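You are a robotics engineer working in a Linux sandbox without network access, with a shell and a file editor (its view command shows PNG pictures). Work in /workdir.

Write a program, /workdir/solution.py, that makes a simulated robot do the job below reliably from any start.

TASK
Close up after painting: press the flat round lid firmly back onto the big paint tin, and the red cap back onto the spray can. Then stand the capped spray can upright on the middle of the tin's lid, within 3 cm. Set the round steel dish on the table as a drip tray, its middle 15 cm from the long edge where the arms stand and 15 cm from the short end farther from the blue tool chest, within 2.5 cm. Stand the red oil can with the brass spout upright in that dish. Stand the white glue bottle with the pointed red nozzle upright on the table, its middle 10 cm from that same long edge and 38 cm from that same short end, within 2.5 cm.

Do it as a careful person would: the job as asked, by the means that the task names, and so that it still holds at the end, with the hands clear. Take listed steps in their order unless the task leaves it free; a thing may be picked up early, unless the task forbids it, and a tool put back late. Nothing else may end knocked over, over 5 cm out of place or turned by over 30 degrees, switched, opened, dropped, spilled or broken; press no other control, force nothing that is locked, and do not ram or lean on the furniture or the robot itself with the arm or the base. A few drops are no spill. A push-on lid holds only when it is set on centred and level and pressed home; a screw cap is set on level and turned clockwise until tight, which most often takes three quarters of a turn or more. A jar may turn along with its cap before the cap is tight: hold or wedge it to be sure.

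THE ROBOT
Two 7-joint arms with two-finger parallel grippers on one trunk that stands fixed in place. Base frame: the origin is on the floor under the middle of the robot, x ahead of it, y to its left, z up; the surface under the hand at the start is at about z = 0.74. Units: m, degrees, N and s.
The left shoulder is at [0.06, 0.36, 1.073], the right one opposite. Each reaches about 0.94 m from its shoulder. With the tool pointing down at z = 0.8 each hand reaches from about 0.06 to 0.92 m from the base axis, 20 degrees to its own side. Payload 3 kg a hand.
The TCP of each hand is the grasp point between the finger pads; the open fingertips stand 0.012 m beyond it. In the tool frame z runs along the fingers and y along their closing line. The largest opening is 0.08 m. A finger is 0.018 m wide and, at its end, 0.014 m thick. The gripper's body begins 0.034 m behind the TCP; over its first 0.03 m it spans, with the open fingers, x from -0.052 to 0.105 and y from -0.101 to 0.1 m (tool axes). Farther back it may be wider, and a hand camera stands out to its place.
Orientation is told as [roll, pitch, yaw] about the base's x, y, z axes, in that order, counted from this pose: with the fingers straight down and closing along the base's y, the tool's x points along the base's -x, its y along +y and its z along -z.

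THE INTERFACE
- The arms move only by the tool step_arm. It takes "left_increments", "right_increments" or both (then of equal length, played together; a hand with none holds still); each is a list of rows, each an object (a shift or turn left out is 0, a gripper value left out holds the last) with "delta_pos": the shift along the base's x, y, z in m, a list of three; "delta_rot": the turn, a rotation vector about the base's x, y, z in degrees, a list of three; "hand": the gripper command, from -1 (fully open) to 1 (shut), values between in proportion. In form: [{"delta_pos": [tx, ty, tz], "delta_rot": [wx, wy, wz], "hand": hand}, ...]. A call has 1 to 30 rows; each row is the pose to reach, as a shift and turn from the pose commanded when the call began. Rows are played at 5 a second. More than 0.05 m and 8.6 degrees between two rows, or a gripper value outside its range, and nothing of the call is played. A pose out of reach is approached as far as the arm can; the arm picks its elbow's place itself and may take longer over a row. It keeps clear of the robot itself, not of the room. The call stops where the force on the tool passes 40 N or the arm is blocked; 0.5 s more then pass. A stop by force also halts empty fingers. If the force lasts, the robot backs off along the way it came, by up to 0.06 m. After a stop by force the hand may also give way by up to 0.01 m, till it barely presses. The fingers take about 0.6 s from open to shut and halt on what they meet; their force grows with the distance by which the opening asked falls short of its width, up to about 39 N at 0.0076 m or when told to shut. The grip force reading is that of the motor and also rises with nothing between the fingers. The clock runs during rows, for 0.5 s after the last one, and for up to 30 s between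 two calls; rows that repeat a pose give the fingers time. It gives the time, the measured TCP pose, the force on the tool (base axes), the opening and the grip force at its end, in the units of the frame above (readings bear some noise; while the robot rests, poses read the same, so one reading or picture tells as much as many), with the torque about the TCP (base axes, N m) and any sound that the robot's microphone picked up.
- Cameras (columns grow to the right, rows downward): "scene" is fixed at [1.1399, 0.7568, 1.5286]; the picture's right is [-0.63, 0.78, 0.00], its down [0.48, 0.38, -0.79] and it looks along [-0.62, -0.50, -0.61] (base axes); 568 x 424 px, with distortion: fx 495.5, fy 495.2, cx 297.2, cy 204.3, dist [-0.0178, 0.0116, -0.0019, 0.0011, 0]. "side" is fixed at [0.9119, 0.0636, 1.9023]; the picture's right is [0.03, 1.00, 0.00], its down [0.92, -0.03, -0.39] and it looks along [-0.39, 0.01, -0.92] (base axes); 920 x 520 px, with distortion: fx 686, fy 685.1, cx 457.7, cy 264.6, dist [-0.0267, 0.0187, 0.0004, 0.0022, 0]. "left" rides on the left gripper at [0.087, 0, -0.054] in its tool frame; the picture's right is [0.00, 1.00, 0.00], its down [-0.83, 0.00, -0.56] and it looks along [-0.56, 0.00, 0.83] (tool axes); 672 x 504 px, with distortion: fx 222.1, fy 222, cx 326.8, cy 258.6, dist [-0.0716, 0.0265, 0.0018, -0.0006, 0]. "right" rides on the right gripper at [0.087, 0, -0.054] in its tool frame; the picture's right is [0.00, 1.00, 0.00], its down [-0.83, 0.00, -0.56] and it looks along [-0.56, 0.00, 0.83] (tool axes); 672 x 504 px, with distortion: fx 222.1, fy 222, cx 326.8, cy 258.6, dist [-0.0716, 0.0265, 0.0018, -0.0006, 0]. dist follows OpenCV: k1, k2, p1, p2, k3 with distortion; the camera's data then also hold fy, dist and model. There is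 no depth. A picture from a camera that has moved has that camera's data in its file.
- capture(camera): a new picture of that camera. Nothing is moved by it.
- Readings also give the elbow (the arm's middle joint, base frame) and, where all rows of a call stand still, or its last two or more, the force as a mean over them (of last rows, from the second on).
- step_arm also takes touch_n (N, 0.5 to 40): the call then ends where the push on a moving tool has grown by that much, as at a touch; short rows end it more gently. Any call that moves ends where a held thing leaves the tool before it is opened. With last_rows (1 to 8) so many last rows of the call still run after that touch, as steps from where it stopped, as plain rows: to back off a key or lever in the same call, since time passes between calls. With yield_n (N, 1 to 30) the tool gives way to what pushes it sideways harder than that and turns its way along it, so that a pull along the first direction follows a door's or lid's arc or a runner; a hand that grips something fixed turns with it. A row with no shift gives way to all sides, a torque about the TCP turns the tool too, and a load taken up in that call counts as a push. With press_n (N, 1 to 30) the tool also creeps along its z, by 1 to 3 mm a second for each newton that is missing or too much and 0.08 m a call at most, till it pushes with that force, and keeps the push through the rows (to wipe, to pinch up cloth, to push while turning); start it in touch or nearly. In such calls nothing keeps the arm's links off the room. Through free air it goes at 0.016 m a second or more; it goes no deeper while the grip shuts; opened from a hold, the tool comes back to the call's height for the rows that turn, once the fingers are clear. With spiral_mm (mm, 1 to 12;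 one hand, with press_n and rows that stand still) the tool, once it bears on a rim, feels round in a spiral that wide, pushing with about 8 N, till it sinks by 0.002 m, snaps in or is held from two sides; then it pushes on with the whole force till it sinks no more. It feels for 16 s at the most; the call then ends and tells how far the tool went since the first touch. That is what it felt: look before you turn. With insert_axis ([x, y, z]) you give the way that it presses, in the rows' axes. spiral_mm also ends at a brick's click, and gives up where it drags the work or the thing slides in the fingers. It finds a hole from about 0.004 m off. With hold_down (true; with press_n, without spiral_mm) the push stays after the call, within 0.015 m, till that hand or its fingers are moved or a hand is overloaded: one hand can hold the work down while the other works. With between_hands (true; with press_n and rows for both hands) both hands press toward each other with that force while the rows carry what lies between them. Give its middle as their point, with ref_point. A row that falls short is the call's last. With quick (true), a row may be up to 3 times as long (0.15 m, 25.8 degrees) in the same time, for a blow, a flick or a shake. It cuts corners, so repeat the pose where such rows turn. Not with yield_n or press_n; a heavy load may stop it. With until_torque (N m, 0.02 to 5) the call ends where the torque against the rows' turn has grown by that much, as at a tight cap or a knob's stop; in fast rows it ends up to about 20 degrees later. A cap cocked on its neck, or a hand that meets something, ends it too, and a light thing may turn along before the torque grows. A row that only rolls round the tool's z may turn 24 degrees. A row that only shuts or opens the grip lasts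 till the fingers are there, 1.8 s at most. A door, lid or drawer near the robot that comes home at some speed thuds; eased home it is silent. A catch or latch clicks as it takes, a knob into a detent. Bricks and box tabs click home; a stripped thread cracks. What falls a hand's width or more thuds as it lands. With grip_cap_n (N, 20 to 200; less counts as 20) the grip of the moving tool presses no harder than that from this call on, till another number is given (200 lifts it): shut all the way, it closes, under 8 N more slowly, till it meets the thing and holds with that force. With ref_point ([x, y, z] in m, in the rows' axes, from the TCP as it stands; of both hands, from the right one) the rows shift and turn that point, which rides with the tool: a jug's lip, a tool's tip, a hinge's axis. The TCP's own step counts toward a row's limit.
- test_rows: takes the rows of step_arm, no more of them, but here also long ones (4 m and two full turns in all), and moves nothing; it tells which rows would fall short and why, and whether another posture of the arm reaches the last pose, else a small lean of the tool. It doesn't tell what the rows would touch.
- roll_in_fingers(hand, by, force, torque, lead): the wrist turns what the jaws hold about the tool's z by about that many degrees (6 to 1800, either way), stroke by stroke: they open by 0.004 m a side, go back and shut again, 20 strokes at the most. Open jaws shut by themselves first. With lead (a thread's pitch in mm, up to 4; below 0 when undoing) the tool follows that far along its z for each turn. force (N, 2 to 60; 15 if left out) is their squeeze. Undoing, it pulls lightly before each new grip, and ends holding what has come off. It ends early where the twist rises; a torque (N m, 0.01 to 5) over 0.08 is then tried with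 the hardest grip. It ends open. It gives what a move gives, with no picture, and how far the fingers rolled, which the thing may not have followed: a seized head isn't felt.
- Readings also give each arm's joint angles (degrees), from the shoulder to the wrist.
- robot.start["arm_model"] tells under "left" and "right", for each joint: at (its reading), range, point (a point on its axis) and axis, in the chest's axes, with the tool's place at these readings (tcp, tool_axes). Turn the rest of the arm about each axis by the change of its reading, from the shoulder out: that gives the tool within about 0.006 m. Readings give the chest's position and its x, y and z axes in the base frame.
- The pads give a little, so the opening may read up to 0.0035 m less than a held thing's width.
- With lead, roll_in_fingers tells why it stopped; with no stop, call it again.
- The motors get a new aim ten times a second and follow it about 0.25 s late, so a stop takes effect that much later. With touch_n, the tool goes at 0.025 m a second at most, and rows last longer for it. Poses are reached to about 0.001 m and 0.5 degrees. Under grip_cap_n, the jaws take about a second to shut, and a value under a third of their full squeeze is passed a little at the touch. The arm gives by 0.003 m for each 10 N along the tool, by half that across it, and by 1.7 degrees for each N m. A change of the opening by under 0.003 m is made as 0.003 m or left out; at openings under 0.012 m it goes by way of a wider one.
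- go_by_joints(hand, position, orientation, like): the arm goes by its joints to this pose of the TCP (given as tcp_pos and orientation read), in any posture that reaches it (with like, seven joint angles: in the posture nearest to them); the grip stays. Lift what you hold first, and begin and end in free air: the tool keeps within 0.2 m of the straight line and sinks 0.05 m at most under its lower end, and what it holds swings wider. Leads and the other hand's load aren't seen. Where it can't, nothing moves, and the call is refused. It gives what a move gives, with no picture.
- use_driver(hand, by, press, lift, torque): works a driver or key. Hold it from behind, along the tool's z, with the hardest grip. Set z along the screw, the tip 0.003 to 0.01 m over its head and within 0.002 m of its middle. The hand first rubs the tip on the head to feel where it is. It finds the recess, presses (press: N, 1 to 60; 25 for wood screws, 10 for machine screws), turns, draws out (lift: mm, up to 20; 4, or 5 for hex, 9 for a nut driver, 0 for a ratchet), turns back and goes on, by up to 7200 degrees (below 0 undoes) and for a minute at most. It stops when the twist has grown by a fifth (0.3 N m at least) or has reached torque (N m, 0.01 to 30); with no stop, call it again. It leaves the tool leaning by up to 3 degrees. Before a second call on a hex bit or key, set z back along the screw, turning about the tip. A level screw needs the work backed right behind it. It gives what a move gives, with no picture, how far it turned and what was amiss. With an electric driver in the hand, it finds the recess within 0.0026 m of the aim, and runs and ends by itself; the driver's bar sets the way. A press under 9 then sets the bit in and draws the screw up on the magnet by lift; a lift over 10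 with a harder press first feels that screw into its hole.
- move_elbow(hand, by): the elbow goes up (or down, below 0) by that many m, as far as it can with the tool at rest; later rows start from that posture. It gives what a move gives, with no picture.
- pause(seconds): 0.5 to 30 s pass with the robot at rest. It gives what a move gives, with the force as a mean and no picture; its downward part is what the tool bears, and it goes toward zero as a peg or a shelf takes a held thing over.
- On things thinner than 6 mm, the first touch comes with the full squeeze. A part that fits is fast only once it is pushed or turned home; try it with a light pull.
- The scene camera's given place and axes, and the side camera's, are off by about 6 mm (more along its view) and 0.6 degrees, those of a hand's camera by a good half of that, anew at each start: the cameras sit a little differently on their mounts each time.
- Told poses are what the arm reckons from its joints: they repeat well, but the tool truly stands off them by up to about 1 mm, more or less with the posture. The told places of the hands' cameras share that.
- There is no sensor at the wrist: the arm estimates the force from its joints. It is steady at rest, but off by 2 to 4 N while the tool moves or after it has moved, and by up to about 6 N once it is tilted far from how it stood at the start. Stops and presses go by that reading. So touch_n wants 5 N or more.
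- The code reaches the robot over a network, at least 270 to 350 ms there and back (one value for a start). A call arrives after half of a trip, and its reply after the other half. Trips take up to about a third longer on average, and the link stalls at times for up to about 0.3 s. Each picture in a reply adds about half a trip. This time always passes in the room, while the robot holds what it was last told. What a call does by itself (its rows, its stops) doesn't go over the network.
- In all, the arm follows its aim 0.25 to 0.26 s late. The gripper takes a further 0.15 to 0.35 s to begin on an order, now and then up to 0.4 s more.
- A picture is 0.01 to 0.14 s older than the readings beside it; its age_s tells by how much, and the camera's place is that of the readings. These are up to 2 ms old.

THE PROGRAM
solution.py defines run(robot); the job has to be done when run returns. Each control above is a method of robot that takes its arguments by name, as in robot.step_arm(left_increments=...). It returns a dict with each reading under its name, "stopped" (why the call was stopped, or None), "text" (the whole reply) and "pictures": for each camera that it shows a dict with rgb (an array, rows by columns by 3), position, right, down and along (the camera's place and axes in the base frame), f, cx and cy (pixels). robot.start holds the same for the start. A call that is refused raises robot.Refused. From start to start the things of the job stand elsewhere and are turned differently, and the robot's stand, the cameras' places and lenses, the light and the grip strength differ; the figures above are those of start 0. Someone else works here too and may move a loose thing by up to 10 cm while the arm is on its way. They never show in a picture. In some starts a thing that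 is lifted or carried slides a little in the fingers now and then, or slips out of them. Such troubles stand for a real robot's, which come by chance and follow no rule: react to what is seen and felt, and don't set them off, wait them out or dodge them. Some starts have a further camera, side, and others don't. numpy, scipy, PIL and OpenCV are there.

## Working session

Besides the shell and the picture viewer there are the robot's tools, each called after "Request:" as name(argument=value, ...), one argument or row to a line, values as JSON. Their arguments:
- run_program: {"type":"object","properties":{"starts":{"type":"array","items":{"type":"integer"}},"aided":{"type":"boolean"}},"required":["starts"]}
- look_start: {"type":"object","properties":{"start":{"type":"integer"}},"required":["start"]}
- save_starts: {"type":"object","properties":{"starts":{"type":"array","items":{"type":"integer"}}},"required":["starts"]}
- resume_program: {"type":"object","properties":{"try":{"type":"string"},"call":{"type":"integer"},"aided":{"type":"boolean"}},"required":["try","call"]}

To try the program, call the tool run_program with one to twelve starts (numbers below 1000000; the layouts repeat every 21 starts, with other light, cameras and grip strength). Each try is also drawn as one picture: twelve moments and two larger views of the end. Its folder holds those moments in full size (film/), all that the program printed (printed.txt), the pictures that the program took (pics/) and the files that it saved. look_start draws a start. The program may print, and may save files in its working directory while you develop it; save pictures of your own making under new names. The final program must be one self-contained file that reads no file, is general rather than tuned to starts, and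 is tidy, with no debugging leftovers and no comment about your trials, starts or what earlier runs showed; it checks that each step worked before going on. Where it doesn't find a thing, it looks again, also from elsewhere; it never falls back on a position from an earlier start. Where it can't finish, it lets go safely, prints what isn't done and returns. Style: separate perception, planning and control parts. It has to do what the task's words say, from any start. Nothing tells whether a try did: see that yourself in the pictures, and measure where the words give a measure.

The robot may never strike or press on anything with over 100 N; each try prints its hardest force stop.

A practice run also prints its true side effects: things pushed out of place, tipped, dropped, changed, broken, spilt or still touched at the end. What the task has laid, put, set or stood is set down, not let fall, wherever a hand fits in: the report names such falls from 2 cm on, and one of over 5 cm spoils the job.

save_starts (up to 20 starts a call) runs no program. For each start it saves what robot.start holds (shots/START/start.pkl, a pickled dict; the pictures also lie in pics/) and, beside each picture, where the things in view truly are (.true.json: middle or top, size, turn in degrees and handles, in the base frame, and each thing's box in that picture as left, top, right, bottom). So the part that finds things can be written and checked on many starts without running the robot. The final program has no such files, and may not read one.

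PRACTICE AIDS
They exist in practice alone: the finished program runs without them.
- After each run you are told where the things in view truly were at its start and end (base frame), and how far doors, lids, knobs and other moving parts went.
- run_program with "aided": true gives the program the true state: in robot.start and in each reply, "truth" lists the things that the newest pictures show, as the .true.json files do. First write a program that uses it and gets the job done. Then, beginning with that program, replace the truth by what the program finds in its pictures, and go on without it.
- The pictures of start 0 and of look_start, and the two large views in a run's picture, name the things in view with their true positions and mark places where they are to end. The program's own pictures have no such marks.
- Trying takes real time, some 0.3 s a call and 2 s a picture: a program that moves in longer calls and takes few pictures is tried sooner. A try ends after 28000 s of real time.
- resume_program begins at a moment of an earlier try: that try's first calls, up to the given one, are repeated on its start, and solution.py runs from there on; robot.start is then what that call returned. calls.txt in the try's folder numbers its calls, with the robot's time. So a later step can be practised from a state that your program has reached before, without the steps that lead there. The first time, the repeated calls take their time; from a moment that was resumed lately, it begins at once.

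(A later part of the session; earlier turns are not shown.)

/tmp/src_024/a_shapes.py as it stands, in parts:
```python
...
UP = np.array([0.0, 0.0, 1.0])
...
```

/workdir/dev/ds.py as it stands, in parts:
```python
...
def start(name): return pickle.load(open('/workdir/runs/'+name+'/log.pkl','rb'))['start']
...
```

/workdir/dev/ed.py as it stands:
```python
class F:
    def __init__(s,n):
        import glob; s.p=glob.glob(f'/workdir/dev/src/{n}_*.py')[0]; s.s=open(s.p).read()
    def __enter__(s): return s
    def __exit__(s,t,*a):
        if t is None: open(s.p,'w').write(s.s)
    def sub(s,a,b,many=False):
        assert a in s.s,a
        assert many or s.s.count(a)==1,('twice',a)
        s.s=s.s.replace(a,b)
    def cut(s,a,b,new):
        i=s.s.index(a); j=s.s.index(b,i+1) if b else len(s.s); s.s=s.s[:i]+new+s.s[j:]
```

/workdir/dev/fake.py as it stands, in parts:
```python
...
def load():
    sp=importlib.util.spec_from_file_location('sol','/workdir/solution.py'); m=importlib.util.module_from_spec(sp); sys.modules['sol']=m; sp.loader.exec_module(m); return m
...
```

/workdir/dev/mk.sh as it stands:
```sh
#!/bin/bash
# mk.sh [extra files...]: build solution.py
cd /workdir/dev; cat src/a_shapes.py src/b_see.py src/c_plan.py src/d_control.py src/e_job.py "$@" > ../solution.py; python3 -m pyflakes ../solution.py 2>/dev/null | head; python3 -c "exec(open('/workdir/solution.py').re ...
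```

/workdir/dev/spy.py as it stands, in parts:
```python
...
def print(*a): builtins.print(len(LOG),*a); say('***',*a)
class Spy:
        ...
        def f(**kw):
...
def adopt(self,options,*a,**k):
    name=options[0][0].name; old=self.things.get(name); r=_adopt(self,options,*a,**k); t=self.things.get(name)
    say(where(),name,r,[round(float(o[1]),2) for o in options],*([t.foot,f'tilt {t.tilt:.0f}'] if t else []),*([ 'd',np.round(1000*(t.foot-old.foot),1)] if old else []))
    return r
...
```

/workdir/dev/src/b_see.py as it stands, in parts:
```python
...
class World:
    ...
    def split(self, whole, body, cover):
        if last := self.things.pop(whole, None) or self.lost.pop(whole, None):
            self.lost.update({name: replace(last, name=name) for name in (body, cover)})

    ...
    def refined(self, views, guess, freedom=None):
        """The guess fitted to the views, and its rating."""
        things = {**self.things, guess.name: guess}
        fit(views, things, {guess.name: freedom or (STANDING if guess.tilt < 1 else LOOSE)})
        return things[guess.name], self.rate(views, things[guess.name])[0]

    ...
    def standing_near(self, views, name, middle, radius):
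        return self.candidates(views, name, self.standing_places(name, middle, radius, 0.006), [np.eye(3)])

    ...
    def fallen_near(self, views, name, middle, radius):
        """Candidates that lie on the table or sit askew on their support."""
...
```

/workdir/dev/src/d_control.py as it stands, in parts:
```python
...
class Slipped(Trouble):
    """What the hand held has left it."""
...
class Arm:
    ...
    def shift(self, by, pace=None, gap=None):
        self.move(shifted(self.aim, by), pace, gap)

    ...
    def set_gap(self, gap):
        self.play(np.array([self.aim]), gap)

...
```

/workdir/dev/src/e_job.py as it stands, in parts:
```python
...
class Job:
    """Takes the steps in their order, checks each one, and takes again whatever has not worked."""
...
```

```bash
cd /workdir/dev; cat > snapstat.py <<'E'
import pickle,glob,numpy as np,sys
n=0;a=0
for run in sys.argv[1:]:
  for d in sorted(glob.glob(f'../runs/{run}/log.pkl')):
    try: L=pickle.load(open(d,'rb'))['log']
    except Exception: continue
    S=[i for i,e in enumerate(L) if 'heard' in e['rep']['text'] and 'snap' in e['rep']['text'] and 'lid' in e.get('tag','')]
    if not S or 'lid' not in L[-1]['truth']: continue
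    i=S[0]; e=L[i]; off=lambda e:tuple(int(x) for x in np.round(1000*(np.array(e['truth']['lid']['centre'])-e['truth']['tin']['centre'])))
    n+=1
    if off(L[-1])==(0,0,81) and e['tag'].endswith('press_lid') and len(S)==1: a+=1; continue
    print(d.split('/')[-2],len(S),e['tag'].split('/')[-1],'press_n' in e['kw'],e['rep']['left_ft_force'],'passed' in (e['rep']['stopped'] or ''),off(L[i-1]),off(e),off(L[-1]),[l for l in e['rep']['text'].splitlines() if l.startswith('heard')])
print(n,a)
E
python3 snapstat.py '0*'
```

```text
010_start1 1 lid on tin False [1.7, -0.8, -0.2] False (0, 2, 79) (0, 2, 79) (0, 2, 79) ['heard: snap']
010_start2 1 lid on tin False [-4.6, 0.3, 10.2] True (1, 1, 79) (0, 0, 81) (0, 0, 81) ['heard: snap']
010_start3 1 lid on tin True [-13.0, -0.3, 31.7] False (0, 0, 79) (0, 0, 81) (0, 0, 81) ['heard: snap']
011_start10 1 lid on tin False [-7.7, 0.0, 37.2] False (1, 1, 79) (0, 0, 81) (0, 0, 81) ['heard: snap']
011_start11 1 lid on tin False [-9.2, -0.2, 35.9] False (1, -1, 79) (0, 0, 81) (0, 0, 81) ['heard: snap']
011_start12 1 lid on tin False [-7.9, 0.5, 36.6] False (1, 0, 79) (0, 0, 81) (0, 0, 81) ['heard: snap']
011_start13 1 lid on tin False [-7.0, -0.4, 32.9] False (2, 1, 79) (1, 0, 80) (0, 0, 81) ['heard: snap']
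011_start14 1 lid on tin False [-3.2, -1.2, -0.4] False (1, 1, 79) (1, 1, 79) (1, 1, 79) ['heard: snap']
011_start15 1 lid on tin True [-0.5, 3.7, 6.4] False (-7, 24, 81) (0, 3, 79) (0, 3, 79) ['heard: snap']
011_start4 1 lid on tin False [-11.6, 1.7, 33.1] False (1, 0, 79) (0, 0, 81) (0, 0, 81) ['heard: snap']
011_start5 1 lid on tin False [-6.5, -2.0, 36.1] False (2, 1, 79) (0, 0, 81) (0, 0, 81) ['heard: snap']
011_start6 1 lid on tin False [-9.5, -2.1, 36.3] False (1, 0, 79) (0, 0, 81) (0, 0, 81) ['heard: snap']
011_start7 1 lid on tin False [-1.6, -1.0, -0.3] False (3, -1, 78) (2, -1, 79) (2, -1, 79) ['heard: snap']
011_start8 1 lid on tin False [0.9, 1.1, -0.6] False (3, 2, 78) (2, 1, 79) (2, 1, 79) ['heard: snap']
011_start9 1 lid on tin False [-0.6, -0.1, -2.1] False (1, 2, 79) (0, 1, 79) (1, 1, 79) ['heard: snap']
012_start16 1 press_lid False [-1.1, -0.4, -0.3] False (1, 1, 79) (1, 0, 79) (1, 0, 79) ['heard: snap']
012_start17 1 press_lid True [0.7, -0.5, 0.6] True (-13, 22, 81) (-2, 1, 79) (-2, 1, 79) ['heard: snap']
012_start18 1 press_lid False [-1.6, 0.7, -1.4] False (0, 2, 79) (0, 1, 79) (0, 1, 79) ['heard: snap']
012_start19 1 press_lid False [1.6, 2.0, -2.4] False (0, 3, 79) (-1, 3, 79) (-1, 3, 79) ['heard: snap']
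023_start0 1 seat_lid False [0.1, 0.6, -2.6] False (2, 0, 79) (2, -1, 79) (2, -1, 79) ['heard: snap']
023_start6 1 seat_lid True [-5.8, 1.3, 7.8] False (-13, 21, 81) (-1, 3, 79) (-1, 3, 79) ['heard: snap']
024_start11 1 seat_lid False [-2.0, -0.7, 1.1] False (-1, -1, 79) (-1, -1, 79) (-1, -1, 79) ['heard: snap']
024_start13 1 seat_lid False [0.8, -0.1, -0.1] False (0, 0, 79) (0, -1, 79) (0, -1, 79) ['heard: snap']
025_start10 1 seat_lid False [0.0, -0.8, 0.2] False (-1, 1, 79) (-1, 0, 79) (-1, 0, 79) ['heard: snap']
025_start11 1 seat_lid False [0.1, -1.4, -0.4] False (-1, -1, 79) (-1, -1, 79) (-1, -1, 79) ['heard: snap']
025_start16 1 seat_lid False [0.0, -0.5, -1.5] False (1, 0, 79) (1, 0, 79) (1, 0, 79) ['heard: snap']
025_start19 1 seat_lid False [1.2, 1.7, -1.1] False (0, 1, 79) (0, 0, 79) (0, 0, 79) ['heard: snap']
026_start19 1 seat_lid False [2.6, 1.0, -0.2] False (-2, 1, 79) (-2, 1, 79) (-2, 1, 79) ['heard: snap']
028_start13 1 press_lid False [0.3, 0.2, 1.0] False (3, -2, 78) (3, -1, 79) (3, -1, 79) ['heard: snap']
031_start10 1 seat_lid False [-2.1, 4.1, 1.9] False (-12, 22, 81) (-3, 2, 79) (-2, 2, 79) ['heard: snap']
031_start7 1 press_lid False [-0.6, 0.5, -1.3] False (0, 2, 79) (-2, 3, 79) (-2, 3, 79) ['heard: snap']
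031_start9 1 press_lid False [-1.5, -0.3, -0.3] False (2, 2, 79) (0, 3, 79) (0, 3, 79) ['heard: snap']
032_start77 1 seat_lid False [0.1, 1.1, 4.7] False (-13, 23, 81) (-2, 2, 79) (-2, 2, 79) ['heard: snap']
88 55
```

```bash
cd /workdir/dev; python3 - <<'E'
from ed import F
with F('e') as f:
    f.sub('''        for _ in range(6):
            seat = self.world.seat("lid")''','''        for _ in range(8):
            seat = self.world.seat("lid")''')
E
./mk.sh spy.py
```

```text
2042 ../solution.py
```

Request:
run_program(
  starts=[94,95,96,97,98,99,100,101,102,103,104,105],
  aided=true,
)

```text
start 94: the program ran to its end; ended at 534 s after 231 calls; force stops 0; side effects: none; picture: runs/036_start94/film.png
truly, at the start (base frame, m): paint tin middle [0.781, 0.405, 0.818], turned 110.0 degrees; spray can middle [0.632, 0.156, 0.829], turned -96.0 degrees; lid middle [0.54, 0.39, 0.742], turned -90.0 degrees; steel parts dish middle [0.654, -0.252, 0.761], turned 1.0 degrees; table front strip top [0.56, 0.22, 0.74], turned -90.0 degrees; oil can middle [0.539, -0.015, 0.833], turned 35.0 degrees; parts dish top [0.654, -0.252, 0.754], turned 1.0 degrees; glue bottle middle [0.769, 0.216, 0.827], turned 78.0 degrees; lid middle [0.55, 0.23, 0.766], turned -90.0 degrees; red test probe middle [0.791, -0.088, 0.773], turned 155.0 degrees; wall switch middle [0.787, -0.071, 0.756], turned -98.0 degrees; red test lead middle [0.82, -0.087, 0.765]; red lead plug middle [0.806, -0.122, 0.744], turned 146.0 degrees; black test lead middle [0.814, -0.083, 0.747]; spare lead with a bare end middle [0.856, -0.069, 0.767]; black lead plug middle [0.87, -0.061, 0.744], turned 80.0 degrees
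truly, at the end (base frame, m): paint tin middle [0.781, 0.405, 0.818], turned 110.0 degrees; spray can middle [0.631, 0.145, 0.829], turned -106.0 degrees; lid middle [0.779, 0.408, 0.897], turned -115.0 degrees; steel parts dish middle [0.582, -0.206, 0.761], turned 0.0 degrees; table front strip top [0.56, 0.22, 0.74], turned -90.0 degrees; oil can middle [0.554, -0.215, 0.847], turned 20.0 degrees; parts dish top [0.582, -0.206, 0.754], turned 0.0 degrees; glue bottle middle [0.531, 0.022, 0.827], turned -72.0 degrees
truly, parts that move: wall switch toggle turns from -26 (shut) to 26 (open) degrees: -26 at the start, -26 to -26 on the way, -26 at the end; multimeter dial turns from -60 (shut) to 60 (open) degrees: -60 at the start, -60 to -60 on the way, -60 at the end; chrome tape hook slides from 0 (shut) to 950 (open) mm: -0 at the start, -0 to -0 on the way, -0 at the end
123 Trouble: the capped can left the left hand
142 The can is nowhere to be seen.
156 The cap is nowhere to be seen.
156 Trouble: there is no can in sight
231 Not done: press the cap onto the spray can.
231 Not done: stand the capped spray can on the tin's lid.

start 95: the program ran to its end; ended at 441 s after 208 calls; force stops 0; side effects: none; picture: runs/036_start95/film.png
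truly, at the start (base frame, m): paint tin middle [0.682, 0.387, 0.818], turned 73.0 degrees; spray can middle [0.53, -0.067, 0.829], turned -172.0 degrees; lid middle [0.49, 0.34, 0.742], turned -90.0 degrees; steel parts dish middle [0.468, -0.319, 0.761], turned 61.0 degrees; table front strip top [0.51, 0.17, 0.74], turned -90.0 degrees; oil can middle [0.652, 0.091, 0.833], turned -139.0 degrees; parts dish top [0.468, -0.319, 0.754], turned 61.0 degrees; glue bottle middle [0.829, 0.237, 0.827], turned 58.0 degrees; red test probe middle [0.741, -0.137, 0.773], turned 155.0 degrees; lid middle [0.5, 0.18, 0.766], turned -90.0 degrees; wall switch toggle middle [0.723, -0.114, 0.756], turned to -26.0 degrees (shut -26.0, open 26.0); red test lead middle [0.77, -0.136, 0.765]; wall switch middle [0.737, -0.121, 0.756], turned -98.0 degrees; spare lead with a bare end middle [0.806, -0.119, 0.767]; black test lead middle [0.764, -0.133, 0.747]; red lead plug middle [0.756, -0.172, 0.744], turned 146.0 degrees
truly, at the end (base frame, m): paint tin middle [0.682, 0.387, 0.818], turned 73.0 degrees; spray can middle [0.684, 0.39, 0.99], turned -170.0 degrees; lid middle [0.682, 0.387, 0.899], turned -116.0 degrees; steel parts dish middle [0.532, -0.256, 0.761], turned 66.0 degrees; table front strip top [0.51, 0.17, 0.74], turned -90.0 degrees; oil can middle [0.558, -0.243, 0.847], turned -154.0 degrees; parts dish top [0.532, -0.256, 0.754], turned 66.0 degrees; glue bottle middle [0.482, -0.025, 0.827], turned -18.0 degrees
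truly, parts that move: wall switch toggle turns from -26 (shut) to 26 (open) degrees: -26 at the start, -26 to -26 on the way, -26 at the end; multimeter dial turns from -60 (shut) to 60 (open) degrees: -60 at the start, -60 to -60 on the way, -60 at the end

start 96: the program ran to its end; ended at 464 s after 215 calls; force stops 0; side effects: none; picture: runs/036_start96/film.png
truly, at the start (base frame, m): paint tin middle [0.811, 0.315, 0.818], turned 37.0 degrees; spray can middle [0.464, -0.115, 0.829], turned -162.0 degrees; lid middle [0.54, 0.29, 0.742], turned -90.0 degrees; steel parts dish middle [0.51, -0.292, 0.761], turned 131.0 degrees; table front strip top [0.56, 0.12, 0.74], turned -90.0 degrees; oil can middle [0.604, -0.061, 0.833], turned -67.0 degrees; parts dish top [0.51, -0.292, 0.754], turned 131.0 degrees; glue bottle middle [0.73, 0.073, 0.827], turned -152.0 degrees; lid middle [0.55, 0.13, 0.766], turned -90.0 degrees; red test probe middle [0.791, -0.188, 0.773], turned 155.0 degrees; wall switch toggle middle [0.773, -0.164, 0.756], turned to -26.0 degrees (shut -26.0, open 26.0); wall switch middle [0.787, -0.171, 0.756], turned -98.0 degrees; red test lead middle [0.82, -0.187, 0.765]
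truly, at the end (base frame, m): paint tin middle [0.811, 0.315, 0.818], turned 37.0 degrees; spray can middle [0.811, 0.315, 0.988], turned -131.0 degrees; lid middle [0.809, 0.317, 0.897], turned -128.0 degrees; steel parts dish middle [0.584, -0.306, 0.761], turned 129.0 degrees; table front strip top [0.56, 0.12, 0.74], turned -90.0 degrees; oil can middle [0.61, -0.295, 0.847], turned -157.0 degrees; parts dish top [0.584, -0.306, 0.754], turned 129.0 degrees; glue bottle middle [0.534, -0.076, 0.827], turned -151.0 degrees
truly, parts that move: wall switch toggle turns from -26 (shut) to 26 (open) degrees: -26 at the start, -26 to -26 on the way, -26 at the end; multimeter dial turns from -60 (shut) to 60 (open) degrees: -60 at the start, -60 to -60 on the way, -60 at the end

start 97: the program ran to its end; ended at 418 s after 211 calls; force stops 0; side effects: none; picture: runs/036_start97/film.png
truly, at the start (base frame, m): paint tin middle [0.699, 0.396, 0.818], turned -96.0 degrees; spray can middle [0.596, 0.14, 0.829], turned 63.0 degrees; lid middle [0.49, 0.34, 0.742], turned -90.0 degrees; steel parts dish middle [0.612, -0.306, 0.761], turned 5.0 degrees; table front strip top [0.51, 0.17, 0.74], turned -90.0 degrees; oil can middle [0.468, -0.047, 0.833], turned 39.0 degrees; parts dish top [0.612, -0.306, 0.754], turned 5.0 degrees; glue bottle middle [0.8, 0.226, 0.827], turned -66.0 degrees; red test probe middle [0.741, -0.137, 0.773], turned 155.0 degrees; wall switch toggle middle [0.723, -0.114, 0.756], turned to -26.0 degrees (shut -26.0, open 26.0); wall switch middle [0.737, -0.121, 0.756], turned -98.0 degrees; red test lead middle [0.77, -0.136, 0.765]; red lead plug middle [0.756, -0.172, 0.744], turned 146.0 degrees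; black test lead middle [0.764, -0.133, 0.747]; lid middle [0.5, 0.18, 0.766], turned -90.0 degrees; spare lead with a bare end middle [0.806, -0.119, 0.767]
truly, at the end (base frame, m): paint tin middle [0.699, 0.396, 0.818], turned -96.0 degrees; spray can middle [0.7, 0.395, 0.99], turned 63.0 degrees; lid middle [0.699, 0.396, 0.899], turned -118.0 degrees; steel parts dish middle [0.532, -0.255, 0.761], turned 1.0 degrees; table front strip top [0.51, 0.17, 0.74], turned -90.0 degrees; oil can middle [0.506, -0.268, 0.847], turned 25.0 degrees; parts dish top [0.532, -0.255, 0.754], turned 1.0 degrees; glue bottle middle [0.483, -0.024, 0.827], turned 174.0 degrees
truly, parts that move: wall switch toggle turns from -26 (shut) to 26 (open) degrees: -26 at the start, -26 to -26 on the way, -26 at the end; multimeter dial turns from -60 (shut) to 60 (open) degrees: -60 at the start, -60 to -60 on the way, -60 at the end; chrome tape hook slides from 0 (shut) to 950 (open) mm: -0 at the start, -0 to -0 on the way, -0 at the end; socket case lid turns from 0 (shut) to 165 (open) degrees: -0 at the start, -0 to -0 on the way, -0 at the end; socket case catch turns from 0 (shut) to 25 (open) degrees: -0 at the start, -0 to -0 on the way, -0 at the end

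start 98: the program ran to its end; ended at 423 s after 209 calls; force stops 0; side effects: none; picture: runs/036_start98/film.png
truly, at the start (base frame, m): paint tin middle [0.682, 0.358, 0.818], turned 13.0 degrees; spray can middle [0.433, 0.017, 0.829], turned -162.0 degrees; lid middle [0.49, 0.34, 0.742], turned -90.0 degrees; steel parts dish middle [0.575, -0.313, 0.761], turned 90.0 degrees; table front strip top [0.51, 0.17, 0.74], turned -90.0 degrees; oil can middle [0.562, -0.008, 0.833], turned 96.0 degrees; parts dish top [0.575, -0.313, 0.754], turned 90.0 degrees; glue bottle middle [0.718, 0.03, 0.827], turned 59.0 degrees; lid middle [0.5, 0.18, 0.766], turned -90.0 degrees; red test probe middle [0.741, -0.138, 0.773], turned 155.0 degrees; wall switch middle [0.737, -0.121, 0.756], turned -98.0 degrees; red test lead middle [0.77, -0.137, 0.765]; black test lead middle [0.764, -0.133, 0.747]; spare lead with a bare end middle [0.806, -0.119, 0.767]; red lead plug middle [0.756, -0.172, 0.744], turned 146.0 degrees
truly, at the end (base frame, m): paint tin middle [0.682, 0.358, 0.818], turned 13.0 degrees; spray can middle [0.684, 0.357, 0.99], turned -146.0 degrees; lid middle [0.682, 0.358, 0.899], turned -116.0 degrees; steel parts dish middle [0.532, -0.257, 0.761], turned 89.0 degrees; table front strip top [0.51, 0.17, 0.74], turned -90.0 degrees; oil can middle [0.535, -0.286, 0.847], turned 96.0 degrees; parts dish top [0.532, -0.257, 0.754], turned 89.0 degrees; glue bottle middle [0.482, -0.027, 0.827], turned 89.0 degrees
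truly, parts that move: multimeter dial turns from -60 (shut) to 60 (open) degrees: -60 at the start, -60 to -60 on the way, -60 at the end; wall switch toggle turns from -26 (shut) to 26 (open) degrees: -26 at the start, -26 to -26 on the way, -26 at the end; chrome tape hook slides from 0 (shut) to 950 (open) mm: -0 at the start, -0 to -0 on the way, -0 at the end

start 99: the program ran to its end; ended at 487 s after 224 calls; force stops 0; side effects: none; picture: runs/036_start99/film.png
truly, at the start (base frame, m): paint tin middle [0.721, 0.314, 0.818], turned -20.0 degrees; spray can middle [0.368, -0.151, 0.829], turned -84.0 degrees; lid middle [0.39, 0.29, 0.742], turned -90.0 degrees; steel parts dish middle [0.527, -0.392, 0.761], turned -176.0 degrees; table front strip top [0.41, 0.12, 0.74], turned -90.0 degrees; oil can middle [0.498, -0.086, 0.833], turned 74.0 degrees; parts dish top [0.527, -0.392, 0.754], turned -176.0 degrees; glue bottle middle [0.619, 0.138, 0.827], turned 115.0 degrees; red test probe middle [0.641, -0.188, 0.773], turned 155.0 degrees; red test lead middle [0.67, -0.187, 0.765]; wall switch toggle middle [0.623, -0.164, 0.756], turned to -26.0 degrees (shut -26.0, open 26.0); wall switch middle [0.637, -0.171, 0.756], turned -98.0 degrees; lid middle [0.4, 0.13, 0.766], turned -90.0 degrees; red lead plug middle [0.656, -0.222, 0.744], turned 146.0 degrees; spare lead with a bare end middle [0.706, -0.169, 0.767]; black test lead middle [0.664, -0.183, 0.747]
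truly, at the end (base frame, m): paint tin middle [0.721, 0.314, 0.818], turned -20.0 degrees; spray can middle [0.723, 0.313, 0.99], turned -54.0 degrees; lid middle [0.721, 0.314, 0.899], turned -124.0 degrees; steel parts dish middle [0.433, -0.306, 0.761], turned -176.0 degrees; table front strip top [0.41, 0.12, 0.74], turned -90.0 degrees; oil can middle [0.424, -0.334, 0.847], turned 74.0 degrees; parts dish top [0.433, -0.306, 0.754], turned -176.0 degrees; glue bottle middle [0.381, -0.075, 0.827], turned -170.0 degrees
truly, parts that move: wall switch toggle turns from -26 (shut) to 26 (open) degrees: -26 at the start, -26 to -26 on the way, -26 at the end; multimeter dial turns from -60 (shut) to 60 (open) degrees: -60 at the start, -60 to -60 on the way, -60 at the end; large diagonal pliers handle turns from 0 (shut) to 32 (open) degrees: 0 at the start, 0 to 0 on the way, 0 at the end; chrome tape hook slides from 0 (shut) to 950 (open) mm: -0 at the start, -0 to -0 on the way, -0 at the end; chrome tape lock slides from 0 (shut) to 5 (open) mm: 0 at the start, 0 to 0 on the way, 0 at the end
117 Trouble: the capped can left the left hand

start 100: the program ran to its end; ended at 461 s after 212 calls; force stops 0; side effects: none; picture: runs/036_start100/film.png
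truly, at the start (base frame, m): paint tin middle [0.6, 0.291, 0.818], turned 119.0 degrees; spray can middle [0.36, -0.028, 0.829], turned -118.0 degrees; lid middle [0.39, 0.29, 0.742], turned -90.0 degrees; steel parts dish middle [0.55, -0.36, 0.761], turned -90.0 degrees; table front strip top [0.41, 0.12, 0.74], turned -90.0 degrees; oil can middle [0.389, -0.161, 0.833], turned 173.0 degrees; parts dish top [0.55, -0.36, 0.754], turned -90.0 degrees; glue bottle middle [0.749, 0.189, 0.827], turned -106.0 degrees; red test probe middle [0.641, -0.188, 0.773], turned 155.0 degrees; red test lead middle [0.67, -0.187, 0.765]; spare lead with a bare end middle [0.706, -0.169, 0.767]; wall switch middle [0.637, -0.171, 0.756], turned -98.0 degrees; wall switch toggle middle [0.623, -0.164, 0.756], turned to -26.0 degrees (shut -26.0, open 26.0); red lead plug middle [0.656, -0.222, 0.744], turned 146.0 degrees; black test lead middle [0.664, -0.183, 0.747]; black lead plug middle [0.72, -0.161, 0.744], turned 80.0 degrees
truly, at the end (base frame, m): paint tin middle [0.6, 0.291, 0.818], turned 119.0 degrees; spray can middle [0.6, 0.29, 0.99], turned -118.0 degrees; lid middle [0.6, 0.291, 0.899], turned -125.0 degrees; steel parts dish middle [0.433, -0.306, 0.761], turned -93.0 degrees; table front strip top [0.41, 0.12, 0.74], turned -90.0 degrees; oil can middle [0.46, -0.31, 0.847], turned 173.0 degrees; parts dish top [0.433, -0.306, 0.754], turned -93.0 degrees; glue bottle middle [0.384, -0.074, 0.827], turned -61.0 degrees
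truly, parts that move: wall switch toggle turns from -26 (shut) to 26 (open) degrees: -26 at the start, -26 to -26 on the way, -26 at the end; multimeter dial turns from -60 (shut) to 60 (open) degrees: -60 at the start, -60 to -60 on the way, -60 at the end; large diagonal pliers handle turns from 0 (shut) to 32 (open) degrees: 0 at the start, 0 to 0 on the way, 0 at the end; chrome tape hook slides from 0 (shut) to 950 (open) mm: -0 at the start, -0 to -0 on the way, -0 at the end; chrome tape lock slides from 0 (shut) to 5 (open) mm: 0 at the start, 0 to 0 on the way, 0 at the end; socket case lid turns from 0 (shut) to 165 (open) degrees: -0 at the start, -0 to -0 on the way, -0 at the end

start 101: the program ran to its end; ended at 498 s after 241 calls; force stops 0; side effects: none; picture: runs/036_start101/film.png
truly, at the start (base frame, m): paint tin middle [0.876, 0.362, 0.818], turned -99.0 degrees; spray can middle [0.697, 0.149, 0.829], turned 128.0 degrees; lid middle [0.59, 0.34, 0.742], turned -90.0 degrees; steel parts dish middle [0.569, -0.297, 0.761], turned -161.0 degrees; table front strip top [0.61, 0.17, 0.74], turned -90.0 degrees; oil can middle [0.676, -0.041, 0.833], turned -12.0 degrees; parts dish top [0.569, -0.297, 0.754], turned -161.0 degrees; glue bottle middle [0.814, 0.116, 0.827], turned 81.0 degrees; lid middle [0.6, 0.18, 0.766], turned -90.0 degrees; red test probe middle [0.841, -0.138, 0.773], turned 155.0 degrees; wall switch middle [0.837, -0.121, 0.756], turned -98.0 degrees; red test lead middle [0.87, -0.137, 0.765]; red lead plug middle [0.856, -0.172, 0.744], turned 146.0 degrees; black test lead middle [0.864, -0.133, 0.747]; spare lead with a bare end middle [0.906, -0.119, 0.767]
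truly, at the end (base frame, m): paint tin middle [0.876, 0.362, 0.818], turned -99.0 degrees; spray can middle [0.878, 0.361, 0.99], turned 144.0 degrees; lid middle [0.876, 0.362, 0.899], turned -115.0 degrees; steel parts dish middle [0.631, -0.257, 0.761], turned -155.0 degrees; table front strip top [0.61, 0.17, 0.74], turned -90.0 degrees; oil can middle [0.602, -0.261, 0.847], turned 7.0 degrees; parts dish top [0.631, -0.257, 0.754], turned -155.0 degrees; glue bottle middle [0.582, -0.028, 0.827], turned 103.0 degrees
truly, parts that move: wall switch toggle turns from -26 (shut) to 26 (open) degrees: -26 at the start, -26 to -26 on the way, -26 at the end; multimeter dial turns from -60 (shut) to 60 (open) degrees: -60 at the start, -60 to -60 on the way, -60 at the end; chrome tape hook slides from 0 (shut) to 950 (open) mm: -0 at the start, -0 to -0 on the way, -0 at the end
165 Trouble: the oil left the right hand
206 Trouble: the glue left the left hand

start 102: the program ran to its end; ended at 421 s after 213 calls; force stops 0; side effects: none; picture: runs/036_start102/film.png
truly, at the start (base frame, m): paint tin middle [0.829, 0.269, 0.818], turned -164.0 degrees; spray can middle [0.446, 0.008, 0.829], turned 48.0 degrees; lid middle [0.49, 0.29, 0.742], turned -90.0 degrees; steel parts dish middle [0.57, -0.198, 0.761], turned -161.0 degrees; table front strip top [0.51, 0.12, 0.74], turned -90.0 degrees; oil can middle [0.629, 0.018, 0.833], turned -98.0 degrees; parts dish top [0.57, -0.198, 0.754], turned -161.0 degrees; glue bottle middle [0.693, 0.201, 0.827], turned -103.0 degrees; lid middle [0.5, 0.13, 0.766], turned -90.0 degrees; red test probe middle [0.741, -0.188, 0.773], turned 155.0 degrees; wall switch middle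 [0.737, -0.171, 0.756], turned -98.0 degrees; red test lead middle [0.77, -0.187, 0.765]; black test lead middle [0.764, -0.183, 0.747]; red lead plug middle [0.756, -0.222, 0.744], turned 146.0 degrees; spare lead with a bare end middle [0.806, -0.169, 0.767]
truly, at the end (base frame, m): paint tin middle [0.829, 0.269, 0.818], turned -164.0 degrees; spray can middle [0.83, 0.269, 0.99], turned 63.0 degrees; lid middle [0.829, 0.269, 0.899], turned -126.0 degrees; steel parts dish middle [0.532, -0.306, 0.761], turned -155.0 degrees; table front strip top [0.51, 0.12, 0.74], turned -90.0 degrees; oil can middle [0.558, -0.295, 0.847], turned -157.0 degrees; parts dish top [0.532, -0.306, 0.754], turned -155.0 degrees; glue bottle middle [0.481, -0.076, 0.827], turned -103.0 degrees
truly, parts that move: multimeter dial turns from -60 (shut) to 60 (open) degrees: -60 at the start, -60 to -60 on the way, -60 at the end; socket case lid turns from 0 (shut) to 165 (open) degrees: -0 at the start, -0 to -0 on the way, -0 at the end; wall switch toggle turns from -26 (shut) to 26 (open) degrees: -26 at the start, -26 to -26 on the way, -26 at the end

start 103: the program ran to its end; ended at 430 s after 209 calls; force stops 0; side effects: none; picture: runs/036_start103/film.png
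truly, at the start (base frame, m): paint tin middle [0.897, 0.345, 0.818], turned 30.0 degrees; spray can middle [0.555, -0.077, 0.829], turned -58.0 degrees; lid middle [0.59, 0.34, 0.742], turned -90.0 degrees; steel parts dish middle [0.623, -0.331, 0.761], turned 1.0 degrees; table front strip top [0.61, 0.17, 0.74], turned -90.0 degrees; oil can middle [0.717, 0.005, 0.833], turned 99.0 degrees; parts dish top [0.623, -0.331, 0.754], turned 1.0 degrees; glue bottle middle [0.826, 0.145, 0.827], turned -81.0 degrees
truly, at the end (base frame, m): paint tin middle [0.897, 0.345, 0.818], turned 30.0 degrees; spray can middle [0.896, 0.344, 0.99], turned -27.0 degrees; lid middle [0.897, 0.345, 0.899], turned -113.0 degrees; steel parts dish middle [0.633, -0.256, 0.761], turned 0.0 degrees; table front strip top [0.61, 0.17, 0.74], turned -90.0 degrees; oil can middle [0.605, -0.269, 0.847], turned 25.0 degrees; glue bottle middle [0.582, -0.026, 0.827], turned -81.0 degrees
truly, parts that move: wall switch toggle turns from -26 (shut) to 26 (open) degrees: -26 at the start, -26 to -26 on the way, -26 at the end; multimeter dial turns from -60 (shut) to 60 (open) degrees: -60 at the start, -60 to -60 on the way, -60 at the end

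start 104: the program ran to its end; ended at 419 s after 206 calls; force stops 0; side effects: none; picture: runs/036_start104/film.png
truly, at the start (base frame, m): paint tin middle [0.728, 0.386, 0.818], turned -13.0 degrees; spray can middle [0.653, 0.181, 0.829], turned 18.0 degrees; lid middle [0.54, 0.34, 0.742], turned -90.0 degrees; steel parts dish middle [0.552, -0.326, 0.761], turned -131.0 degrees; table front strip top [0.56, 0.17, 0.74], turned -90.0 degrees; oil can middle [0.62, -0.036, 0.833], turned 167.0 degrees; parts dish top [0.552, -0.326, 0.754], turned -131.0 degrees; glue bottle middle [0.894, 0.266, 0.827], turned -141.0 degrees; lid middle [0.55, 0.18, 0.766], turned -90.0 degrees; red test probe middle [0.791, -0.138, 0.773], turned 155.0 degrees; wall switch middle [0.787, -0.121, 0.756], turned -98.0 degrees; red test lead middle [0.82, -0.137, 0.765]; black test lead middle [0.814, -0.133, 0.747]; red lead plug middle [0.806, -0.172, 0.744], turned 146.0 degrees; spare lead with a bare end middle [0.856, -0.119, 0.767]; black lead plug middle [0.87, -0.111, 0.744], turned 80.0 degrees
truly, at the end (base frame, m): paint tin middle [0.728, 0.386, 0.818], turned -13.0 degrees; spray can middle [0.729, 0.385, 0.99], turned 18.0 degrees; lid middle [0.728, 0.386, 0.899], turned -115.0 degrees; steel parts dish middle [0.581, -0.257, 0.761], turned -129.0 degrees; table front strip top [0.56, 0.17, 0.74], turned -90.0 degrees; oil can middle [0.609, -0.264, 0.847], turned 167.0 degrees; parts dish top [0.581, -0.257, 0.754], turned -129.0 degrees; glue bottle middle [0.532, -0.026, 0.827], turned -171.0 degrees
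truly, parts that move: wall switch toggle turns from -26 (shut) to 26 (open) degrees: -26 at the start, -26 to -26 on the way, -26 at the end; multimeter dial turns from -60 (shut) to 60 (open) degrees: -60 at the start, -60 to -60 on the way, -60 at the end; socket case lid turns from 0 (shut) to 165 (open) degrees: -0 at the start, -0 to -0 on the way, -0 at the end

start 105: the program ran to its end; ended at 419 s after 203 calls; force stops 0; side effects: none; picture: runs/036_start105/film.png
truly, at the start (base frame, m): paint tin middle [0.678, 0.395, 0.818], turned -28.0 degrees; spray can middle [0.437, -0.067, 0.829], turned 138.0 degrees; lid middle [0.49, 0.34, 0.742], turned -90.0 degrees; steel parts dish middle [0.587, -0.3, 0.761], turned -78.0 degrees; table front strip top [0.51, 0.17, 0.74], turned -90.0 degrees; oil can middle [0.584, -0.021, 0.833], turned -123.0 degrees; parts dish top [0.587, -0.3, 0.754], turned -78.0 degrees; glue bottle middle [0.699, 0.244, 0.827], turned -103.0 degrees; red test probe middle [0.741, -0.137, 0.773], turned 155.0 degrees; lid middle [0.5, 0.18, 0.766], turned -90.0 degrees; wall switch middle [0.737, -0.121, 0.756], turned -98.0 degrees; red test lead middle [0.77, -0.136, 0.765]; spare lead with a bare end middle [0.806, -0.119, 0.767]; black test lead middle [0.764, -0.133, 0.747]; red lead plug middle [0.756, -0.172, 0.744], turned 146.0 degrees
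truly, at the end (base frame, m): paint tin middle [0.678, 0.395, 0.818], turned -28.0 degrees; spray can middle [0.678, 0.395, 0.988], turned 138.0 degrees; lid middle [0.676, 0.398, 0.897], turned -117.0 degrees; steel parts dish middle [0.532, -0.254, 0.761], turned -77.0 degrees; table front strip top [0.51, 0.17, 0.74], turned -90.0 degrees; oil can middle [0.556, -0.242, 0.847], turned -154.0 degrees; parts dish top [0.532, -0.254, 0.754], turned -77.0 degrees; glue bottle middle [0.481, -0.024, 0.827], turned -73.0 degrees; lid middle [0.678, 0.395, 1.071], turned -90.0 degrees
truly, parts that move: multimeter dial turns from -60 (shut) to 60 (open) degrees: -60 at the start, -60 to -60 on the way, -60 at the end; wall switch toggle turns from -26 (shut) to 26 (open) degrees: -26 at the start, -26 to -26 on the way, -26 at the end; chrome tape hook slides from 0 (shut) to 950 (open) mm: -0 at the start, -0 to -0 on the way, -0 at the end
```

```bash
cd /workdir/dev; awk -F'[][ ]' '$2>=118 && $2<=160' ../runs/036_start94/say.txt | cut -c1-220; python3 - <<'E'
import pickle, numpy as np
L=pickle.load(open('../runs/036_start94/log.pkl','rb'))['log']
for e in L[118:131]:
    r=e['rep']
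    print(e['n'],e['name'],e['tag'][-22:],r.get('left_tcp_pos'),r.get('left_finger_gap'),[(n,e['truth'][n]['centre'],e['truth'][n]['foot_top_z']) for n in('can','cap') if n in e['fresh']],(r.get('stopped') or '')[:70],[l for l in r['text'].splitlines() if l.startswith('heard')])
E
ls ../runs/036_start94/pics | sed -n '1,400p' | grep png | awk 'NR>60 && NR<90' | tr '\n' ' '
```

```text
[120 246.0] bring/pick SIGHT {'capped can': (1.92, 2.41)}
[120 246.0] bring/pick capped can True [1.92, 1.91, 1.14, 1.91] [0.6331 0.156  0.74  ] tilt 0 d [-0. -0.  0.]
[123 252.9]     step_arm bring/travel/go ['heard: pop']
[123 256.6] *** Trouble: the capped can left the left hand
[129 262.9] find_lost_things can False [0.54, 0.54, 0.37, 0.23, 0.86, 0.57, 0.47]
[131 281.8]     go_by_joints find_lost_things/look_round/reach_for [] [-20.7, -0.7, 35.4, 101.2, 0.5, 79.4, -80.1] from [-20.7, -0.7, 35.3, 101.3, 0.5, 79.3, -80.2]
[135 290.9]     go_by_joints find_lost_things/look_round/reach_for [] [-12.5, -0.7, 31.8, 101.1, 0.5, 79.4, -0.5] from [-12.5, -0.7, 31.8, 101.1, 0.5, 79.4, -0.5]
[142 305.1] find_lost_things can False [0.51, 0.51, 0.28, 0.23, 0.71, 0.62, 0.29]
[142 305.1] find_lost_things can False [0.51, 0.51, 0.36, 0.33, 0.89, 0.79, 0.71]
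[142 305.1] *** The can is nowhere to be seen.
[145 305.1] find_lost_things cap False [0.17, 0.5, 0.33, 0.39, 0.66, 0.96, 0.8]
[147 346.7]     go_by_joints find_lost_things/look_round/reach_for [] [3.5, -0.4, 11.4, 101.0, -0.1, 79.6, -79.4] from [3.5, -0.4, 11.4, 101.0, -0.1, 79.7, -79.4]
[156 364.8] find_lost_things cap False [0.04, 0.18, 0.33, 0.27, 0.63, 0.7, 0.8]
[156 364.8] find_lost_things cap False [0.04, 0.21, 0.35, 0.33, 0.63, 0.7, 0.8]
[156 364.8] *** The cap is nowhere to be seen.
[156 364.8] *** Trouble: there is no can in sight
[158 399.0]     go_by_joints bring/pick/reach_for [] [34.6, -0.7, -30.7, 101.2, -0.6, 79.4, 3.9] from [34.6, -0.7, -30.6, 101.3, -0.7, 79.4, 4.5]
119 capture bring/pick None None [('can', [0.632, 0.156, 0.829], [0.74, 0.919]), ('cap', [0.632, 0.156, 0.913], [0.887, 0.939])]  []
120 capture bring/pick None None [('can', [0.632, 0.156, 0.829], [0.74, 0.919]), ('cap', [0.632, 0.156, 0.913], [0.887, 0.939])]  []
121 step_arm bring/pick/grasp [0.6335, 0.1559, 0.9181] 0.08 [('can', [0.632, 0.156, 0.829], [0.74, 0.919]), ('cap', [0.632, 0.156, 0.913], [0.887, 0.939])]  []
122 step_arm ng/pick/grasp/close_on [0.6335, 0.156, 0.918] 0.0647 [('can', [0.632, 0.156, 0.829], [0.74, 0.919]), ('cap', [0.632, 0.157, 0.913], [0.887, 0.939])]  []
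123 step_arm bring/travel/go [0.6329, 0.1565, 1.0272] 0.0421 [('can', [0.631, 0.145, 0.829], [0.74, 0.919]), ('cap', [0.631, 0.145, 0.914], [0.888, 0.94])] stopped in row 10 (left hand): the held thing left the tool; the comma ['heard: pop']
124 step_arm recover/note_fall [0.6326, 0.1564, 1.0277] 0.08 [('can', [0.631, 0.145, 0.829], [0.74, 0.919]), ('cap', [0.631, 0.145, 0.914], [0.888, 0.94])]  []
125 step_arm recover/note_fall [0.6322, 0.1563, 1.077] 0.08 [('can', [0.631, 0.145, 0.829], [0.74, 0.919]), ('cap', [0.631, 0.145, 0.914], [0.888, 0.94])]  []
126 pause recover/note_fall [0.6323, 0.1564, 1.0768] 0.08 [('can', [0.631, 0.145, 0.829], [0.74, 0.919]), ('cap', [0.631, 0.145, 0.914], [0.888, 0.94])]  []
127 capture find_lost_things None None [('can', [0.631, 0.145, 0.829], [0.74, 0.919]), ('cap', [0.631, 0.145, 0.914], [0.888, 0.94])]  []
128 capture find_lost_things None None [('can', [0.631, 0.145, 0.829], [0.74, 0.919]), ('cap', [0.631, 0.145, 0.914], [0.888, 0.94])]  []
129 capture find_lost_things None None [('can', [0.631, 0.145, 0.829], [0.74, 0.919]), ('cap', [0.631, 0.145, 0.914], [0.888, 0.94])]  []
130 step_arm nd/reach_for/travel/go [0.601, 0.2157, 1.1928] 0.08 [('can', [0.631, 0.145, 0.829], [0.74, 0.919]), ('cap', [0.631, 0.145, 0.914], [0.888, 0.94])]  []
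131 go_by_joints s/look_round/reach_for [0.6009, 0.2153, 1.1935] 0.08 [('can', [0.631, 0.145, 0.829], [0.74, 0.919]), ('cap', [0.631, 0.145, 0.914], [0.888, 0.94])]  []
161_left.png 163_scene.png 164_side.png 165_left.png 167_scene.png 168_side.png 172_left.png 175_left.png 177_left.png 179_scene.png 180_side.png 185_right.png 186_scene.png 187_side.png 189_right.png 190_scene.png 191_side.png 195_right.png 196_scene.png 197_side.png 202_right.png 203_scene.png 204_side.png 206_right.png 207_scene.png 208_side.png 210_right.png 211_scene.png 212_side.png 
```

View /workdir/runs/036_start94/film.png

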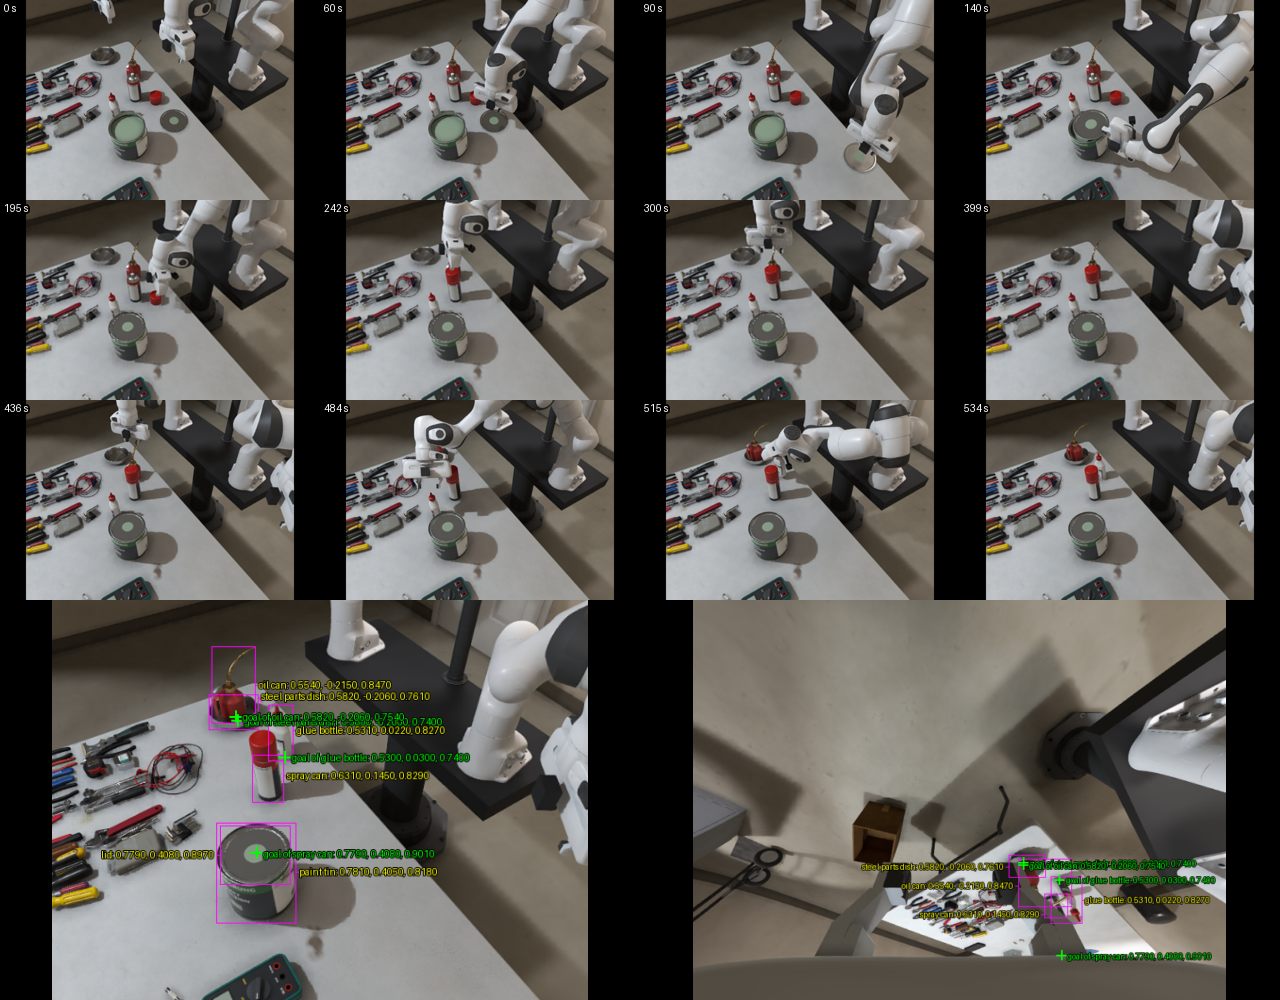

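```bash
cd /workdir/dev; python3 - <<'E'
from ed import F
with F('b') as f:
    f.sub('''        """Look for a lost thing around where it was last, standing or fallen. Returns whether it was found."""
        last = self.lost[name]
        options = [self.refined(views, last), *self.standing_near(views, name, last.foot, radius)]
        if name not in ("tin", "closed tin", "lid", "dish"):
            options += self.fallen_near(views, name, last.foot, radius)
        return self.adopt(options, least_rating)
''','''        """Look for a lost thing around where it was last, standing or fallen. Returns whether it was found.

        The spray can may still wear its cap, although that has come loose.
        """
        last = self.lost[name]
        options = [self.refined(views, last)]
        for guise in ("can", "capped can") if name == "can" else (name,):
            options += self.standing_near(views, guise, last.foot, radius)
            if name not in ("tin", "closed tin", "lid", "dish"):
                options += self.fallen_near(views, guise, last.foot, radius)
        return self.adopt([(replace(thing, name=name), rating) for thing, rating in options], least_rating)
''')
E
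cat > pop.py <<'E'


# ---------------- harness: let the capped can fall upright until its cap pops
STEPS={k:STEPS[k] for k in('lid','cap','capped can')}
_pick=Job.pick; POP={'n':0}
def pick(self,name,goal):
    arm=_pick(self,name,goal)
    if name=='capped can' and POP['n']<3 and not POP.get('popped'):
        rng=POP.setdefault('rng',np.random.default_rng(int(self.link.robot.start['pictures']['scene']['rgb'].sum())))
        h=rng.uniform(0.05,0.09)+0.04*POP['n']; POP['n']+=1
        arm.shift(h*UP); print('DROP',round(h,3))
        with contextlib.suppress(Trouble): arm.set_gap(0.08)
        raise Slipped('dropped on purpose')
    return arm
Job.pick=pick
_np=Job.note_pop
def note_pop(self): POP['popped']=True; print('POP'); _np(self)
Job.note_pop=note_pop
E
./mk.sh spy.py pop.py
```

```text
2065 ../solution.py
```

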